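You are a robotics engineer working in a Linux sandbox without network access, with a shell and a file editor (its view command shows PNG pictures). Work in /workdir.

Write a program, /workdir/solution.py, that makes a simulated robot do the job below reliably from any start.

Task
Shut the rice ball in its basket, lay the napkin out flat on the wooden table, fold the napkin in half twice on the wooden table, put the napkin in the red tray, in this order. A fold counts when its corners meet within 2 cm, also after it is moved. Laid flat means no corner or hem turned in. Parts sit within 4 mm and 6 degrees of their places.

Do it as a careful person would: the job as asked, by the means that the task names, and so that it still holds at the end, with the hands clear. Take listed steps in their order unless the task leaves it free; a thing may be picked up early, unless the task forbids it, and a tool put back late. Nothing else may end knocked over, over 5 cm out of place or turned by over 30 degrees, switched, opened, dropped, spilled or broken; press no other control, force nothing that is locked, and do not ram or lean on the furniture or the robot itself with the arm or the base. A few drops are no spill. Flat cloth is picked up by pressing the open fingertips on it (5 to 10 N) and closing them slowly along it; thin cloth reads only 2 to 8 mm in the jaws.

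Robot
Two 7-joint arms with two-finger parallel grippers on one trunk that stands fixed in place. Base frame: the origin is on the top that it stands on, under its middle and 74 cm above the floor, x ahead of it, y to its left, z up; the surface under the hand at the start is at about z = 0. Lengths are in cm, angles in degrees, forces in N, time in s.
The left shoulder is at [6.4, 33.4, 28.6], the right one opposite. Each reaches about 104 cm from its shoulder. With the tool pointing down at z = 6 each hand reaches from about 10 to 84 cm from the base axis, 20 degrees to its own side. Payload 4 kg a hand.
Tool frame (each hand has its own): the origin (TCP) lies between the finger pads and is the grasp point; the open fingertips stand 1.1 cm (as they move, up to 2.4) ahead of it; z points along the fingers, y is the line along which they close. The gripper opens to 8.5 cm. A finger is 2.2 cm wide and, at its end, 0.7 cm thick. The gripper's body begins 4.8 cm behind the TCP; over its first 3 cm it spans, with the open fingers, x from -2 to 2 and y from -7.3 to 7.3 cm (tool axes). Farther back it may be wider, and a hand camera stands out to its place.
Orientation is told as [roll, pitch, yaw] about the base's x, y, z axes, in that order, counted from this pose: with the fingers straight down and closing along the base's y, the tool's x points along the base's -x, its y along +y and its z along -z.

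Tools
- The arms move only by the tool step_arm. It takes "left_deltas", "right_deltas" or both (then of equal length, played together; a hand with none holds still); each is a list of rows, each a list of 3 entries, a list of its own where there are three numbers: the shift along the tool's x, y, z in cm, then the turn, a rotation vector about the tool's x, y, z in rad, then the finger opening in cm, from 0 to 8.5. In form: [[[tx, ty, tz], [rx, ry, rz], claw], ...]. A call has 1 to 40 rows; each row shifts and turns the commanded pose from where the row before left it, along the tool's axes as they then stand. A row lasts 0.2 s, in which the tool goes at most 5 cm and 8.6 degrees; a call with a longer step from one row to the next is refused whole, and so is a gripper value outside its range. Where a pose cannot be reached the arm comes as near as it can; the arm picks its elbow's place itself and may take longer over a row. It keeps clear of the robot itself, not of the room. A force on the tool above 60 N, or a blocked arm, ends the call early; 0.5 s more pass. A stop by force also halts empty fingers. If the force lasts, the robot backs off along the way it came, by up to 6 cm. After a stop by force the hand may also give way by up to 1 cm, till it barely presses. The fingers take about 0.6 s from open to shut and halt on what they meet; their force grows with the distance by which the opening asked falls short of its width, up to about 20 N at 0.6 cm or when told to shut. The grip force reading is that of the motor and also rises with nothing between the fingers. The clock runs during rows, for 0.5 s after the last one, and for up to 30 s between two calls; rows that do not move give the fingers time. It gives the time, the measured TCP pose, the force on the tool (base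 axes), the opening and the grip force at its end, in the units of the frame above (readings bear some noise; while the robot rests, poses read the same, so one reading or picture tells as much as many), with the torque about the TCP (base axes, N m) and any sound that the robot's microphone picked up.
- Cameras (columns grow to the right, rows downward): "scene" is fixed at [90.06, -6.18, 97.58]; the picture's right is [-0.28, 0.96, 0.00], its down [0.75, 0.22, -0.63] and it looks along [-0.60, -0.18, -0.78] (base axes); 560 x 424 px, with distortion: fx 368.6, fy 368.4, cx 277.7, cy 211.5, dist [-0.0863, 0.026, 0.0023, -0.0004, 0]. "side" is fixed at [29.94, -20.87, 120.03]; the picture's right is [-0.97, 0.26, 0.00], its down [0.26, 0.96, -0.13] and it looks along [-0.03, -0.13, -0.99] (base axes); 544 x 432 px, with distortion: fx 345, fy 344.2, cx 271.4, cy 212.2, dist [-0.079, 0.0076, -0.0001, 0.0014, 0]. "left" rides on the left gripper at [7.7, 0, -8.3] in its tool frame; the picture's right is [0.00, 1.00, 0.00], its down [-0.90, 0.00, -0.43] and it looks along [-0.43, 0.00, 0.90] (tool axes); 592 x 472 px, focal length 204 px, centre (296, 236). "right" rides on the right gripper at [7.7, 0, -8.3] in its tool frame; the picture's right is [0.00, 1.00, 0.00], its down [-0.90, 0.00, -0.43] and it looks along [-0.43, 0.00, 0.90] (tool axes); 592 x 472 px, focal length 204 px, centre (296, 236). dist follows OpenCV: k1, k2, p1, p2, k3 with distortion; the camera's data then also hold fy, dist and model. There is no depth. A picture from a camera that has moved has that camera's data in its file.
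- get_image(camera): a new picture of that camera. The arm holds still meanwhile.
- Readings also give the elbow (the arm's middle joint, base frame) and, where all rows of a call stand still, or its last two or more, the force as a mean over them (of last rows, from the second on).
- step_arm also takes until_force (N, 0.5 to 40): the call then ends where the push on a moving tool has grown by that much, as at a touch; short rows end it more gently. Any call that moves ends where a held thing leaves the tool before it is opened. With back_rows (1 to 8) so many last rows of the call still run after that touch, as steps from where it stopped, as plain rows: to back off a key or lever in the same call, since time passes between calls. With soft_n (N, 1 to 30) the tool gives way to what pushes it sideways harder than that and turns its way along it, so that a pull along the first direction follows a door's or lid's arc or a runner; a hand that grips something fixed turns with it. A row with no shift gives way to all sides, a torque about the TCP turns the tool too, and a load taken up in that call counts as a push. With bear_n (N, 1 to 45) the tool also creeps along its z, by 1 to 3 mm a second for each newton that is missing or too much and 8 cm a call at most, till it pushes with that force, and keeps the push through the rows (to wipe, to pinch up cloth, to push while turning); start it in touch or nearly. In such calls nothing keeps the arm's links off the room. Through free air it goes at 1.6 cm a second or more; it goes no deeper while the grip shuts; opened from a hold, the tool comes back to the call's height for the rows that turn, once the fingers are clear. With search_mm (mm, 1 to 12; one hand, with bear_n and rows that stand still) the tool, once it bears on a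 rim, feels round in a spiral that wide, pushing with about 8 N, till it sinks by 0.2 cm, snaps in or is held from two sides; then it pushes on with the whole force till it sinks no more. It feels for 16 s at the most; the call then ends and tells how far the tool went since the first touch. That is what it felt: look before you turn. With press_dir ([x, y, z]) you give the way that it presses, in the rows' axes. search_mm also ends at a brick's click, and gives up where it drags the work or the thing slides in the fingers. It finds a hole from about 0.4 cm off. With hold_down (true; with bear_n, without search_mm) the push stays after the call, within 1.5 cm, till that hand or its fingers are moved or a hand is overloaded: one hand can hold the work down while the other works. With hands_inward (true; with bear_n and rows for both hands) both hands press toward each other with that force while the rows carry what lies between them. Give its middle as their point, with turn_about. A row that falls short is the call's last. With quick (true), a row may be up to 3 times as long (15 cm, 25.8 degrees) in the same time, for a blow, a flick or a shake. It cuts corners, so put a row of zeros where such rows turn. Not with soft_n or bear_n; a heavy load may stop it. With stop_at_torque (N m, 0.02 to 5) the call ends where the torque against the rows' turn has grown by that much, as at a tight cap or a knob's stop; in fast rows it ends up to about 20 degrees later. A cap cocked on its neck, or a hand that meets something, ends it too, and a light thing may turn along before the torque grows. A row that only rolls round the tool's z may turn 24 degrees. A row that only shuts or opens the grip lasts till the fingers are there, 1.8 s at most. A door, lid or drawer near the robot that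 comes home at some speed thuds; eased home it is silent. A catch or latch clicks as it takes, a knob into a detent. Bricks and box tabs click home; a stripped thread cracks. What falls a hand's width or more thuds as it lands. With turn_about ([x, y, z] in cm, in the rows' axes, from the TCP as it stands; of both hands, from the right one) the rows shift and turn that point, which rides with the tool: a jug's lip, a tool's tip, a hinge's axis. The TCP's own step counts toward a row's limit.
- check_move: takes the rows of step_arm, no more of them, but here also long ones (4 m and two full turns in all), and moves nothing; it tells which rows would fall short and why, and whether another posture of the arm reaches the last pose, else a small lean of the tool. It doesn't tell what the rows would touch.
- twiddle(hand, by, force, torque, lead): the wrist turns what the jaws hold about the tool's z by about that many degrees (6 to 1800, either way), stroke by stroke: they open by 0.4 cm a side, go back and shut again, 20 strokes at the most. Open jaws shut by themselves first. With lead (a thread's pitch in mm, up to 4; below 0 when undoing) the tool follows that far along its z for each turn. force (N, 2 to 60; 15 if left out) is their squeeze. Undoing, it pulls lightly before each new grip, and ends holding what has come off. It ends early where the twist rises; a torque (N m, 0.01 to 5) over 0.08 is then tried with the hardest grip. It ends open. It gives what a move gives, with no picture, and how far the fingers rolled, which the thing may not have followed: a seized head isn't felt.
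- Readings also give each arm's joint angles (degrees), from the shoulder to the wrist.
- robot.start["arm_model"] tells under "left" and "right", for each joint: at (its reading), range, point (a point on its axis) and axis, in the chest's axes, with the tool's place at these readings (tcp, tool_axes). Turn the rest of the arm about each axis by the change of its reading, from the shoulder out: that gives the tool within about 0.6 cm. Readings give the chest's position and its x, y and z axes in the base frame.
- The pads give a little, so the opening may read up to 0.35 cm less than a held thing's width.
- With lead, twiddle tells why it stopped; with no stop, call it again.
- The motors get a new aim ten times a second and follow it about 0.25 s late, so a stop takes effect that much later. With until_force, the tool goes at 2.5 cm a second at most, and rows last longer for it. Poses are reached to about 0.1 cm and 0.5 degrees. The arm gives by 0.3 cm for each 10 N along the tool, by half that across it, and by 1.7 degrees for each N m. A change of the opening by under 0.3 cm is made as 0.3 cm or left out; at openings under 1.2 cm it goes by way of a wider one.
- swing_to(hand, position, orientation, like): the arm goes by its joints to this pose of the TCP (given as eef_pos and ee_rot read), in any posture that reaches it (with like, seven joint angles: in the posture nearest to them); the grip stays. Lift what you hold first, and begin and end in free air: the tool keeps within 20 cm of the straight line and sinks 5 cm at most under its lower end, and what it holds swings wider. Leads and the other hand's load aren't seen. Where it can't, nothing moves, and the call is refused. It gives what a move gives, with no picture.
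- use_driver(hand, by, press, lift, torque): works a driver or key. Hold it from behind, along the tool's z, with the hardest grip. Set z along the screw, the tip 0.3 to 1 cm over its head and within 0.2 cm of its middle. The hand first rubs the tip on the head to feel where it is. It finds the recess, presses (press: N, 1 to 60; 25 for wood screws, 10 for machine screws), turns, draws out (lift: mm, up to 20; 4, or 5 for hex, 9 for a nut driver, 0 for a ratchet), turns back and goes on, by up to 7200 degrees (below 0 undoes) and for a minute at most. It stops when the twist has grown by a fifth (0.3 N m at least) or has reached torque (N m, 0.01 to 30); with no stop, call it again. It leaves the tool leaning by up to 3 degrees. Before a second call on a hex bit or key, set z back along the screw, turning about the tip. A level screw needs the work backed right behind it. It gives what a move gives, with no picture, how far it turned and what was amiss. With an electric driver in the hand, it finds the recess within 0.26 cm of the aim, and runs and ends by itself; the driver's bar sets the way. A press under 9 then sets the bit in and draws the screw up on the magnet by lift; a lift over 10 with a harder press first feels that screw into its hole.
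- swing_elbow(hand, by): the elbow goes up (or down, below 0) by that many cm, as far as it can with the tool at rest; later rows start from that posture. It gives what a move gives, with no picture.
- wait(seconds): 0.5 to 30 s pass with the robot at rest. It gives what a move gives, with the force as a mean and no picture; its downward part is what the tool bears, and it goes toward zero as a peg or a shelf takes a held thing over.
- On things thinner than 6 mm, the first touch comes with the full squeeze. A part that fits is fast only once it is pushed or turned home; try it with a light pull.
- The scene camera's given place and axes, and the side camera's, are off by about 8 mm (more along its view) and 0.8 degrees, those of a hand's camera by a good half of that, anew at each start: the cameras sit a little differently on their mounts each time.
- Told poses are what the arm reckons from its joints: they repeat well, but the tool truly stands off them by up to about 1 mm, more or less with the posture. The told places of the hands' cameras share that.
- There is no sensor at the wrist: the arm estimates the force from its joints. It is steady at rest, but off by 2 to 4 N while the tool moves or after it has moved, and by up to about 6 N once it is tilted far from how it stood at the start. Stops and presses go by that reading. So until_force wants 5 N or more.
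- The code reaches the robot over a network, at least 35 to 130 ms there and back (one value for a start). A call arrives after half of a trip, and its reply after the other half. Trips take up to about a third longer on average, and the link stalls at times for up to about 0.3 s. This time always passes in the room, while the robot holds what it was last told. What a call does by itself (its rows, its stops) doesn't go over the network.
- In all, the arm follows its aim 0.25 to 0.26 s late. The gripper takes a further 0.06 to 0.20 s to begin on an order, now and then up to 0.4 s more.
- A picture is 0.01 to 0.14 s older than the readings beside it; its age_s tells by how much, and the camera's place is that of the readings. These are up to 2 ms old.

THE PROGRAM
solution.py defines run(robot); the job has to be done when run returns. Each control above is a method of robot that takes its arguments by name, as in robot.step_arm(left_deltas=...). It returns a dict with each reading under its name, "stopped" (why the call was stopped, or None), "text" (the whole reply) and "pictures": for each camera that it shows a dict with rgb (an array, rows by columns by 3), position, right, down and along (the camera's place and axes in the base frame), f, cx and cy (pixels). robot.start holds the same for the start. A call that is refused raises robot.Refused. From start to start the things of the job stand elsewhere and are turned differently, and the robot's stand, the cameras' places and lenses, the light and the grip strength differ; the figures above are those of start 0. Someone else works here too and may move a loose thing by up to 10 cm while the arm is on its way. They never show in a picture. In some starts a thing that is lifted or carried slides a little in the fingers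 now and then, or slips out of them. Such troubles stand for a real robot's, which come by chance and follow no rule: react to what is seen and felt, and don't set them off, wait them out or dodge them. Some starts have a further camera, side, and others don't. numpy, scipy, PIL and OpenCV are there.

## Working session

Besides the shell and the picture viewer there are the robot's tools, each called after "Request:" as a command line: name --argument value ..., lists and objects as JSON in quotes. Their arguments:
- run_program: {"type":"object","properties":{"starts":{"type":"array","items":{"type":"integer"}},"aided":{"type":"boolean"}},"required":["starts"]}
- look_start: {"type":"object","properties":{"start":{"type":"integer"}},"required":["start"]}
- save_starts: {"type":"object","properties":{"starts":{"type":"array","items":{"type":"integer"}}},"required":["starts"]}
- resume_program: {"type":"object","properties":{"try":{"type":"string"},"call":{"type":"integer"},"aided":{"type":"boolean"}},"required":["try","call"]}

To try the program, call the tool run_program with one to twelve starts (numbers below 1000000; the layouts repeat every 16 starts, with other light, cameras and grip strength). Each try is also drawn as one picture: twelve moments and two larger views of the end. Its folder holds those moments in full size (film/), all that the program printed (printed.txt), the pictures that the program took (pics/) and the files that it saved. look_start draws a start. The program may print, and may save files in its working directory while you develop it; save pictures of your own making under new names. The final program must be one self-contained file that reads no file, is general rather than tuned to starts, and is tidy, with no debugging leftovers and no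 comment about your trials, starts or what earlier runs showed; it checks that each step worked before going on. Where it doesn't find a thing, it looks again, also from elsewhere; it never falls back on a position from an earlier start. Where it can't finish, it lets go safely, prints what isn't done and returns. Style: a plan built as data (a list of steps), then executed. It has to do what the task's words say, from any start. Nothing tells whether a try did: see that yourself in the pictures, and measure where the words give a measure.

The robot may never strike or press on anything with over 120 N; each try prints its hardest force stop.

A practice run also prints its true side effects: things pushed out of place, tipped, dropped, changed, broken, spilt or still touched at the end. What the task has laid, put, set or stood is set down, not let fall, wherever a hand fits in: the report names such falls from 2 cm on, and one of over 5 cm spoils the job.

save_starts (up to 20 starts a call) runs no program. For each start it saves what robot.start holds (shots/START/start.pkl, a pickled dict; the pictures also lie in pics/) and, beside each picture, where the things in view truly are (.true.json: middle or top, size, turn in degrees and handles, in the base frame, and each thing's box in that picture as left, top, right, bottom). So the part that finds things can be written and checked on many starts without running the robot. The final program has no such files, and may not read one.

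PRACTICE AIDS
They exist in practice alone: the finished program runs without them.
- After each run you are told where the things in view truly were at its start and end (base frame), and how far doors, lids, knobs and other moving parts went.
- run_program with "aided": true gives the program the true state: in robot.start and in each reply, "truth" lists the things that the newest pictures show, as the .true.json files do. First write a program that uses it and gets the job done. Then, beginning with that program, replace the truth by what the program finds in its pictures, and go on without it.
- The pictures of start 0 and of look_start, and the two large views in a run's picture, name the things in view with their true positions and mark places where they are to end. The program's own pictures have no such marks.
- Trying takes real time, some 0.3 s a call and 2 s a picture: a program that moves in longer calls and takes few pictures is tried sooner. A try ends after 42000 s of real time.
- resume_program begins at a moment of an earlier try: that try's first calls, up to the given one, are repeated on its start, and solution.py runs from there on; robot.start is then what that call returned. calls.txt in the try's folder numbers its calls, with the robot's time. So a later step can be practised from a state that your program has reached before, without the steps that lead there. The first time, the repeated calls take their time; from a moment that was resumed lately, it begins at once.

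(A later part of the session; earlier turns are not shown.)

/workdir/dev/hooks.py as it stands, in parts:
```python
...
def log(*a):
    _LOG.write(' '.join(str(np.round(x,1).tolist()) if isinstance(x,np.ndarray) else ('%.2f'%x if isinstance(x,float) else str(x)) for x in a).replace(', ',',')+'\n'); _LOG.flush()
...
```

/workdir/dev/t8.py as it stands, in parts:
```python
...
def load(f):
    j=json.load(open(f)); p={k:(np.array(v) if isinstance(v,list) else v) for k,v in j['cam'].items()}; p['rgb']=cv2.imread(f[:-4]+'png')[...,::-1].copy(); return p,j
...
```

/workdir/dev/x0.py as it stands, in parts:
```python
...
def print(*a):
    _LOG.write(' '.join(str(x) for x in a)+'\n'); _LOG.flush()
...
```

View /workdir/v/m.png

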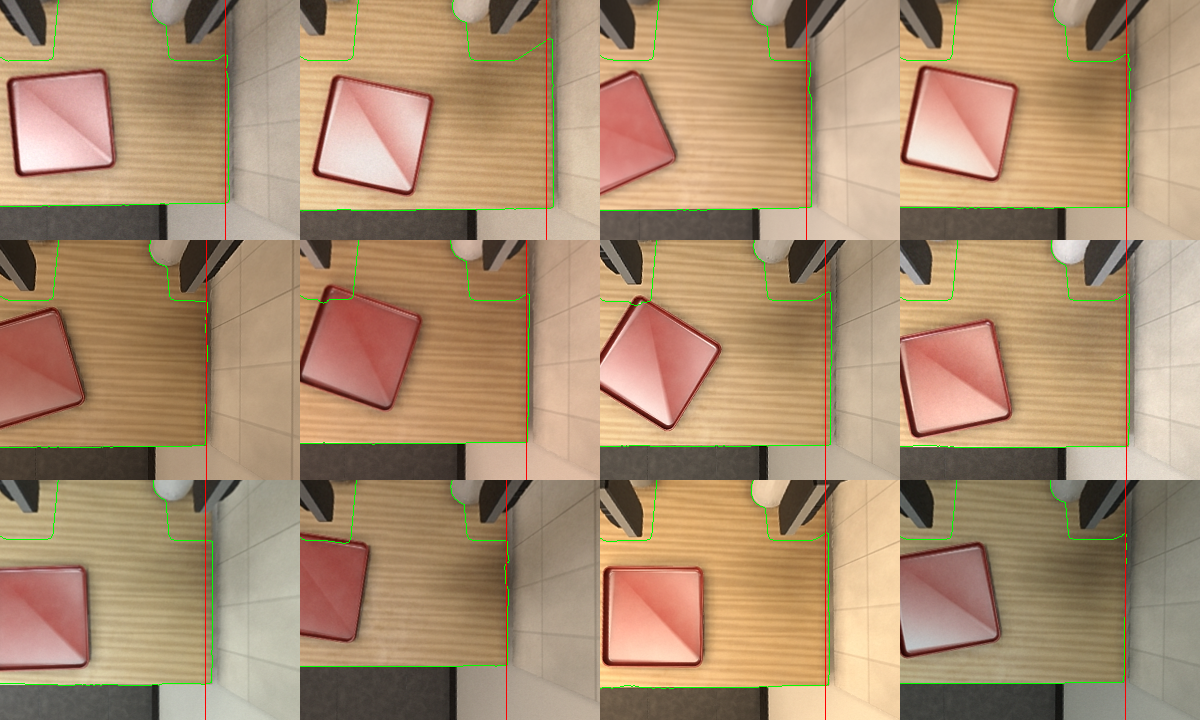

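```bash
cd /workdir && python3 - <<'E'
import json
for n in range(20):
    T={t['name']:t for t in json.load(open('shots/%d/pics/000_scene.true.json'%n))['things']}
    t=T['wooden table']; print(n,t['top'],t['size'],t['yaw'],[T[k]['size'] for k in ('red tray','rice basket','sticky rice ball') if k in T],end=' | \n')
E
```

```text
0 [16.5, -22.5, 0.0] [139.0, 78.0] -90.0 [[25.0, 25.0, 2.0], [9.0, 9.0, 8.0], [5.4, 5.4, 4.4]] | 
1 [16.5, -17.5, 0.0] [139.0, 78.0] -90.0 [[25.0, 25.0, 2.0], [9.0, 9.0, 8.0], [5.4, 5.4, 4.4]] | 
2 [16.5, -27.5, 0.0] [139.0, 78.0] -90.0 [[25.0, 25.0, 2.0], [9.0, 9.0, 8.0], [5.4, 5.4, 4.4]] | 
3 [16.5, -22.5, 0.0] [139.0, 78.0] -90.0 [[25.0, 25.0, 2.0], [9.0, 9.0, 8.0], [5.4, 5.4, 4.4]] | 
4 [16.5, -22.5, 0.0] [139.0, 78.0] -90.0 [[25.0, 25.0, 2.0], [9.0, 9.0, 8.0], [5.4, 5.4, 4.4]] | 
5 [16.5, -22.5, 0.0] [139.0, 78.0] -90.0 [[25.0, 25.0, 2.0], [9.0, 9.0, 8.0], [5.4, 5.4, 4.4]] | 
6 [16.5, -27.5, 0.0] [139.0, 78.0] -90.0 [[25.0, 25.0, 2.0], [9.0, 9.0, 8.0], [5.4, 5.4, 4.4]] | 
7 [16.5, -22.5, 0.0] [139.0, 78.0] -90.0 [[25.0, 25.0, 2.0], [9.0, 9.0, 8.0], [5.4, 5.4, 4.4]] | 
8 [16.5, -22.5, 0.0] [139.0, 78.0] -90.0 [[25.0, 25.0, 2.0], [9.0, 9.0, 8.0], [5.4, 5.4, 4.4]] | 
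9 [16.5, -22.5, 0.0] [139.0, 78.0] -90.0 [[25.0, 25.0, 2.0], [9.0, 9.0, 8.0], [5.4, 5.4, 4.4]] | 
10 [16.5, -27.5, 0.0] [139.0, 78.0] -90.0 [[25.0, 25.0, 2.0], [9.0, 9.0, 8.0], [5.4, 5.4, 4.4]] | 
11 [11.5, -27.5, 0.0] [139.0, 78.0] -90.0 [[25.0, 25.0, 2.0], [9.0, 9.0, 8.0], [5.4, 5.4, 4.4]] | 
12 [16.5, -22.5, 0.0] [139.0, 78.0] -90.0 [[25.0, 25.0, 2.0], [9.0, 9.0, 8.0], [5.4, 5.4, 4.4]] | 
13 [16.5, -22.5, 0.0] [139.0, 78.0] -90.0 [[25.0, 25.0, 2.0], [9.0, 9.0, 8.0], [5.4, 5.4, 4.4]] | 
14 [16.5, -22.5, 0.0] [139.0, 78.0] -90.0 [[25.0, 25.0, 2.0], [9.0, 9.0, 8.0], [5.4, 5.4, 4.4]] | 
15 [16.5, -22.5, 0.0] [139.0, 78.0] -90.0 [[25.0, 25.0, 2.0], [9.0, 9.0, 8.0], [5.4, 5.4, 4.4]] | 
16 [16.5, -22.5, 0.0] [139.0, 78.0] -90.0 [[25.0, 25.0, 2.0], [9.0, 9.0, 8.0], [5.4, 5.4, 4.4]] | 
17 [16.5, -17.5, 0.0] [139.0, 78.0] -90.0 [[25.0, 25.0, 2.0], [9.0, 9.0, 8.0], [5.4, 5.4, 4.4]] | 
18 [16.5, -27.5, 0.0] [139.0, 78.0] -90.0 [[25.0, 25.0, 2.0], [9.0, 9.0, 8.0], [5.4, 5.4, 4.4]] | 
19 [16.5, -22.5, 0.0] [139.0, 78.0] -90.0 [[25.0, 25.0, 2.0], [9.0, 9.0, 8.0], [5.4, 5.4, 4.4]] | 
```

```bash
cd /workdir && python3 - <<'E'
import re,glob
rows=[]
for f in glob.glob('runs/0*/log.txt'):
    for l in open(f):
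        m=re.search(r'L (\[[^\]]*\]) (\[[^\]]*\]) g\S+ F(\[[^\]]*\]) el\[(-?\d+),(-?\d+),(-?\d+)\]',l)
        if m and int(m.group(5))>=37: rows.append((int(m.group(5)),f[5:-8],l.split()[0],m.group(1),m.group(2),m.group(3),m.group(4),m.group(6),l.split('!!')[1][:60].strip() if '!!' in l else ''))
rows.sort(reverse=True)
seen=set()
for r in rows:
    if r[1] not in seen: seen.add(r[1]); print(*r)
E
cat dev/arm.py; grep -h '!!' runs/008*/log.txt | grep -v 'until\|push' | sed 's/.*!!//' | cut -c1-90 | sort | uniq -c | sort -rn | head
```

```text
45 008_start5 #98 [29.0,10.7,18.3] [0,-8,-90] [2,-2,0] 37 55 the left forearm leant on something,up to 37 N / stops so f
45 008_start3 #124 [32.5,10.2,19.0] [1,-7,-94] [1,1,0] 37 55 the left forearm leant on something,up to 46 N / hardest pr
44 008_start8 #114 [40.3,9.2,10.8] [0,-8,-90] [0,-1,1] 42 46 the left upper arm leant on something,up to 5 N / hardest p
40 008_start11 #81 [10.0,10.2,34.2] [0,-1,89] [-1,0,0] 2 70 the left upper arm leant on something,up to 43 N / hardest
40 008_start10 #145 [32.8,6.0,17.5] [1,-8,-89] [1,-1,0] 35 58 the left upper arm leant on something,up to 10 N / hardest
39 008_start9 #48 [15.0,13.4,34.1] [0,0,90] [2,-4,1] -3 69 
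39 008_start0 #61 [15.0,13.5,34.2] [0,0,102] [1,0,0] -3 69 
38 014_start8 #229 [38.1,26.0,24.0] [0,0,40] [0,0,0] 13 70 
38 008_start4 #35 [15.2,12.2,34.6] [0,0,42] [0,-4,0] -2 70 stopped in row 7 (right hand): the force on the tool change
38 008_start1 #116 [18.8,14.9,31.3] [0,0,74] [1,-1,1] -1 70 stopped in row 13 (right hand): the force on the tool chang
38 007_start3 #25 [18.1,11.3,32.1] [0,0,-86] [2,-2,-3] 3 70 
37 007_start6 #25 [18.0,9.9,32.1] [0,0,-90] [1,1,2] 4 70 

ARM_MODEL={'left': {'at': [46.03, 32.69, 8.29, 50.55, -4.48, 96.97, 140.41], 'range': [[-175.0, 175.0], [-126.0, 126.0], [-175.0, 175.0], [2.0, 145.0], [-175.0, 175.0], [-117.0, 117.0], [-175.0, 175.0]], 'point': [[6.0, 33.0, -12.83], [6.39, 33.37, 0.0], [14.73, 25.64, 17.71], [22.22, 16.97, 35.37], [37.76, 3.29, 37.86], [45.86, -3.42, 39.15], [45.86, -3.44, 22.41]], 'axis': [[0.0, 0.0, -1.0], [0.7197, 0.6943, 0.0], [0.375, -0.3887, 0.8416], [0.6279, 0.7744, 0.0779], [0.7649, -0.6325, 0.1221], [0.6372, 0.7707, 0.0004], [0.0009, -0.0002, -1.0]], 'slides': [False, False, False, False, False, False, False], 'tcp': [45.87, -3.44, 8.2], 'tool_axes': [[-1.0, -0.0002, -0.0009], [-0.0002, 1.0, -0.0002], [0.0009, -0.0002, -1.0]]}, 'right': {'at': [-57.12, 24.66, 23.11, 82.12, -9.76, 75.15, -99.17], 'range': [[-175.0, 175.0], [-126.0, 126.0], [-175.0, 175.0], [2.0, 145.0], [-175.0, 175.0], [-117.0, 117.0], [-175.0, 175.0]], 'point': [[6.0, -33.0, -12.83], [5.55, -33.29, 0.0], [9.78, -41.01, 19.12], [15.16, -48.25, 38.14], [18.99, -68.02, 32.71], [20.64, -78.13, 30.0], [20.66, -78.14, 13.25]], 'axis': [[0.0, 0.0, 1.0], [0.8398, 0.5429, 0.0], [-0.2265, 0.3504, -0.9088], [0.9661, 0.1998, -0.1637], [-0.1541, 0.9544, 0.2556], [0.9872, 0.1594, 0.0001], [-0.0002, 0.0007, 1.0]], 'slides': [False, False, False, False, False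, False, False], 'tcp': [20.66, -78.15, -0.95], 'tool_axes': [[-1.0, 0.0, -0.0002], [0.0, 1.0, -0.0007], [0.0002, -0.0007, -1.0]]}}
     46  hardest press of base,trunk or arm so far: 52 N
     24  hardest press of base,trunk or arm so far: 52 N / stops so far: 2
     13  right hand out of reach,approached as far as the arm can: row 1
     11  left hand out of reach,approached as far as the arm can: row 1 (row 1: the arm would meet
      8  left hand out of reach,approached as far as the arm can: row 1
      5  left hand out of reach,approached as far as the arm can: row 8 (row 8: the arm would meet
      3  the left upper arm leant on something,up to 43 N / hardest press of base,trunk or arm so 
      3  stops so far: 1
      3  stopped in row 9 (right hand): the force on the tool changed by as much as was asked; the
      3  right hand out of reach,approached as far as the arm can: row 6 (row 6: the arm would mee
```

```bash
cd /workdir && grep -E "^#.* L " runs/041_start8/log.txt | sed -E 's/ F\[[^]]*\]//g' | awk 'NR%2==0' | cut -c1-170 | tail -32; grep -E "^#(9[0-8]) " runs/008_start5/log.txt | cut -c1-200
```

```text
#9 t=152.3 step_ L [33.0,-26.9,14.7] [0,0,89] g8.49/0 el[25,3,51] j7=17 !! left hand out of reach,approached as far as the arm can: row 13 (row 13: the arm would meet the
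#13 t=154.1 step_ L [33.0,-27.0,14.8] [0,1,89] g8.49/0 el[25,3,51] j7=17 !! left hand out of reach,approached as far as the arm can: row 1 (row 1: the arm would meet the 
#17 t=155.8 step_ L [33.0,-27.0,14.8] [0,1,89] g8.49/0 el[25,3,51] j7=17 !! left hand out of reach,approached as far as the arm can: row 1 (row 1: the arm would meet the 
#21 t=161.0 step_ L [35.6,27.8,24.5] [0,0,90] g8.49/0 el[9,34,71] j7=78 R [33.6,3.4,33.5] [0,8,96] g8.51/0 el[21,-21,66] j7=-149 
#26 t=166.8 step_ L [51.0,14.6,2.4] [0,0,46] g6.00/0 el[36,29,57] j7=92 R [51.3,-19.1,2.3] [0,0,136] g6.00/0 el[37,-33,57] j7=-85 
#28 t=171.0 step_ L [51.1,12.9,2.4] [0,0,46] g0.12/31 el[37,28,57] j7=90 R [51.5,-17.6,2.4] [0,0,135] g0.16/31 el[37,-32,57] j7=-87 
#30 t=173.0 step_ L [51.0,12.8,2.6] [0,0,46] g0.12/31 el[37,28,57] j7=90 R [51.3,-17.3,2.5] [0,0,135] g0.16/30 el[37,-31,57] j7=-87 
#33 t=181.3 step_ L [16.3,13.9,37.3] [0,0,45] g0.12/31 el[-6,36,69] j7=91 R [16.6,-18.2,37.4] [0,0,135] g0.16/30 el[-5,-41,68] j7=-91 
#35 t=187.5 step_ L [51.4,14.2,2.8] [0,0,46] g5.04/0 el[36,28,58] j7=93 R [51.6,-17.8,2.7] [0,0,135] g5.04/0 el[34,-24,59] j7=-62 
#37 t=192.4 step_ L [36.0,28.0,24.0] [0,0,46] g5.04/0 el[9,35,70] j7=122 R [31.0,2.2,33.8] [0,8,135] g5.04/0 el[13,-22,69] j7=-106 
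#42 t=196.9 step_ L [20.7,-2.6,2.8] [0,0,1] g3.24/0 el[26,13,60] j7=74 R [49.5,-1.9,2.8] [0,0,-179] g3.15/0 el[34,-17,56] j7=-41 
#44 t=205.9 step_ L [20.8,-2.8,2.5] [0,0,1] g0.23/6 el[26,13,60] j7=74 R [49.8,-1.8,2.5] [0,0,-178] g0.21/31 el[34,-17,56] j7=-41 
#46 t=207.9 step_ L [20.7,-2.7,2.5] [0,0,1] g0.23/6 el[26,13,60] j7=74 R [49.7,-1.8,2.5] [0,0,-178] g0.21/30 el[34,-17,56] j7=-41 
#51 t=215.7 step_ L [18.2,-19.4,2.8] [0,0,-1] g0.21/7 el[25,4,53] j7=76 R [47.5,-19.5,2.8] [0,0,179] g0.21/30 el[33,-27,61] j7=-26 
#53 t=218.8 step_ L [18.1,-22.5,14.9] [0,0,-1] g2.53/0 el[23,7,57] j7=82 R [47.5,-22.6,14.8] [0,0,179] g2.48/0 el[25,-32,66] j7=-21 
#57 t=228.7 step_ L [16.0,-12.1,12.6] [0,0,90] g4.00/0 el[11,11,64] j7=13 
#60 t=232.2 step_ L [16.9,-12.3,2.3] [0,0,90] g4.05/2 el[13,5,59] j7=13 
#62 t=235.7 step_ L [18.7,-12.3,2.5] [0,0,90] g0.48/9 el[15,5,59] j7=16 
#64 t=241.4 step_ L [46.6,-12.1,3.4] [0,0,90] g0.48/8 el[30,8,52] j7=42 
#66 t=245.5 step_ L [52.6,-12.1,3.7] [0,0,90] g3.04/0 el[33,8,49] j7=46 
#68 t=251.0 step_ L [35.9,28.0,24.0] [0,0,90] g3.04/0 el[9,33,71] j7=80 R [34.8,-12.0,20.8] [0,8,179] g2.48/0 el[12,-30,70] j7=-48 
#73 t=259.7 step_ L [34.8,19.6,6.6] [0,0,179] g3.04/0 el[24,27,66] j7=-32 
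#75 t=263.0 step_ L [34.9,19.6,3.4] [0,0,180] g0.39/28 el[27,26,64] j7=-33 
#77 t=267.9 step_ L [38.8,2.5,3.3] [0,0,180] g2.48/0 el[27,16,60] j7=-46 
#79 t=271.2 step_ L [32.5,8.8,26.7] [0,8,-180] g2.48/0 el[10,31,70] j7=-51 
#84 t=275.9 step_ L [49.4,-5.1,2.3] [0,0,-136] g6.00/0 el[31,10,54] j7=-82 R [49.0,-19.9,2.4] [0,0,133] g6.00/0 el[32,-23,60] j7=-52 
#86 t=280.3 step_ L [49.5,-6.9,2.6] [0,0,-136] g0.53/4 el[31,9,53] j7=-83 R [49.2,-18.4,2.4] [0,0,133] g0.32/31 el[32,-21,59] j7=-55 
#88 t=282.8 step_ L [49.4,-7.0,2.7] [0,0,-136] g0.32/31 el[31,9,53] j7=-83 R [49.1,-18.2,2.5] [0,0,133] g0.32/31 el[32,-21,60] j7=-55 
#91 t=290.4 step_ L [47.5,19.4,3.4] [0,0,-137] g0.32/31 el[31,23,61] j7=-53 R [47.2,8.2,3.2] [0,0,133] g0.32/31 el[28,-8,54] j7=-85 
#93 t=294.4 step_ L [47.5,19.4,12.4] [0,0,-137] g4.99/0 el[25,25,65] j7=-55 R [47.2,8.1,12.3] [0,0,133] g4.99/0 el[26,-10,58] j7=-86 
#95 t=298.8 step_ L [36.1,27.8,24.0] [0,0,-137] g4.99/0 el[9,32,71] j7=-52 
#90 t=217.1 swing L [38.0,24.0,20.0] [0,0,180] g4.00/0 F[0,-2,-1] el[14,32,70] j7=-16 
#91 t=217.9 step_ L [38.1,23.9,20.0] [0,0,180] g4.00/0 F[0,-1,-1] el[14,31,70] j7=-16 
#92 t=221.5 step_ L [39.6,-6.1,6.6] [0,-8,-89] g4.99/0 F[1,-1,1] el[23,11,61] j7=-120 R [39.7,-20.7,6.5] [0,-8,91] g5.04/0 F[2,0,-1] el[26,-30,65] j7=-91 
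#93 t=230.1 step_ L [39.5,-6.0,3.1] [-6,-5,-41] g4.99/0 F[1,-1,0] el[42,26,49] j7=125 R [39.7,-20.7,3.3] [0,-8,91] g5.04/0 F[0,0,1] el[29,-30,63] j7=-90 
#94 t=232.1 step_ L [39.4,-6.1,2.6] [0,-8,-89] g4.99/0 F[0,-2,0] el[44,27,45] j7=169 R [39.7,-20.7,2.9] [0,-8,91] g5.04/0 F[1,0,0] el[30,-30,63] j7=-89 
#95 t=233.7 step_ L [39.4,-6.2,2.3] [0,-8,-89] g5.04/2 F[0,0,7] el[44,27,45] j7=170 R [39.8,-20.6,2.4] [0,-8,91] g5.09/1 F[2,-2,6] el[30,-30,63] j7=-89 
#96 t=240.9 step_ L [39.5,-6.3,2.7] [0,-8,-89] g0.32/13 F[-1,-3,8] el[44,27,45] j7=170 R [39.8,-20.5,2.8] [0,-8,91] g0.64/10 F[0,0,7] el[30,-30,63] j7=-89 
#97 pic right
#98 t=243.5 step_ L [29.0,10.7,18.3] [0,-8,-90] g0.24/9 F[2,-2,0] el[37,45,55] j7=165 R [29.3,-3.3,18.3] [0,-8,90] g0.64/9 F[3,-1,0] el[14,-26,69] j7=-133 !! the left forearm leant on something,up to 
```

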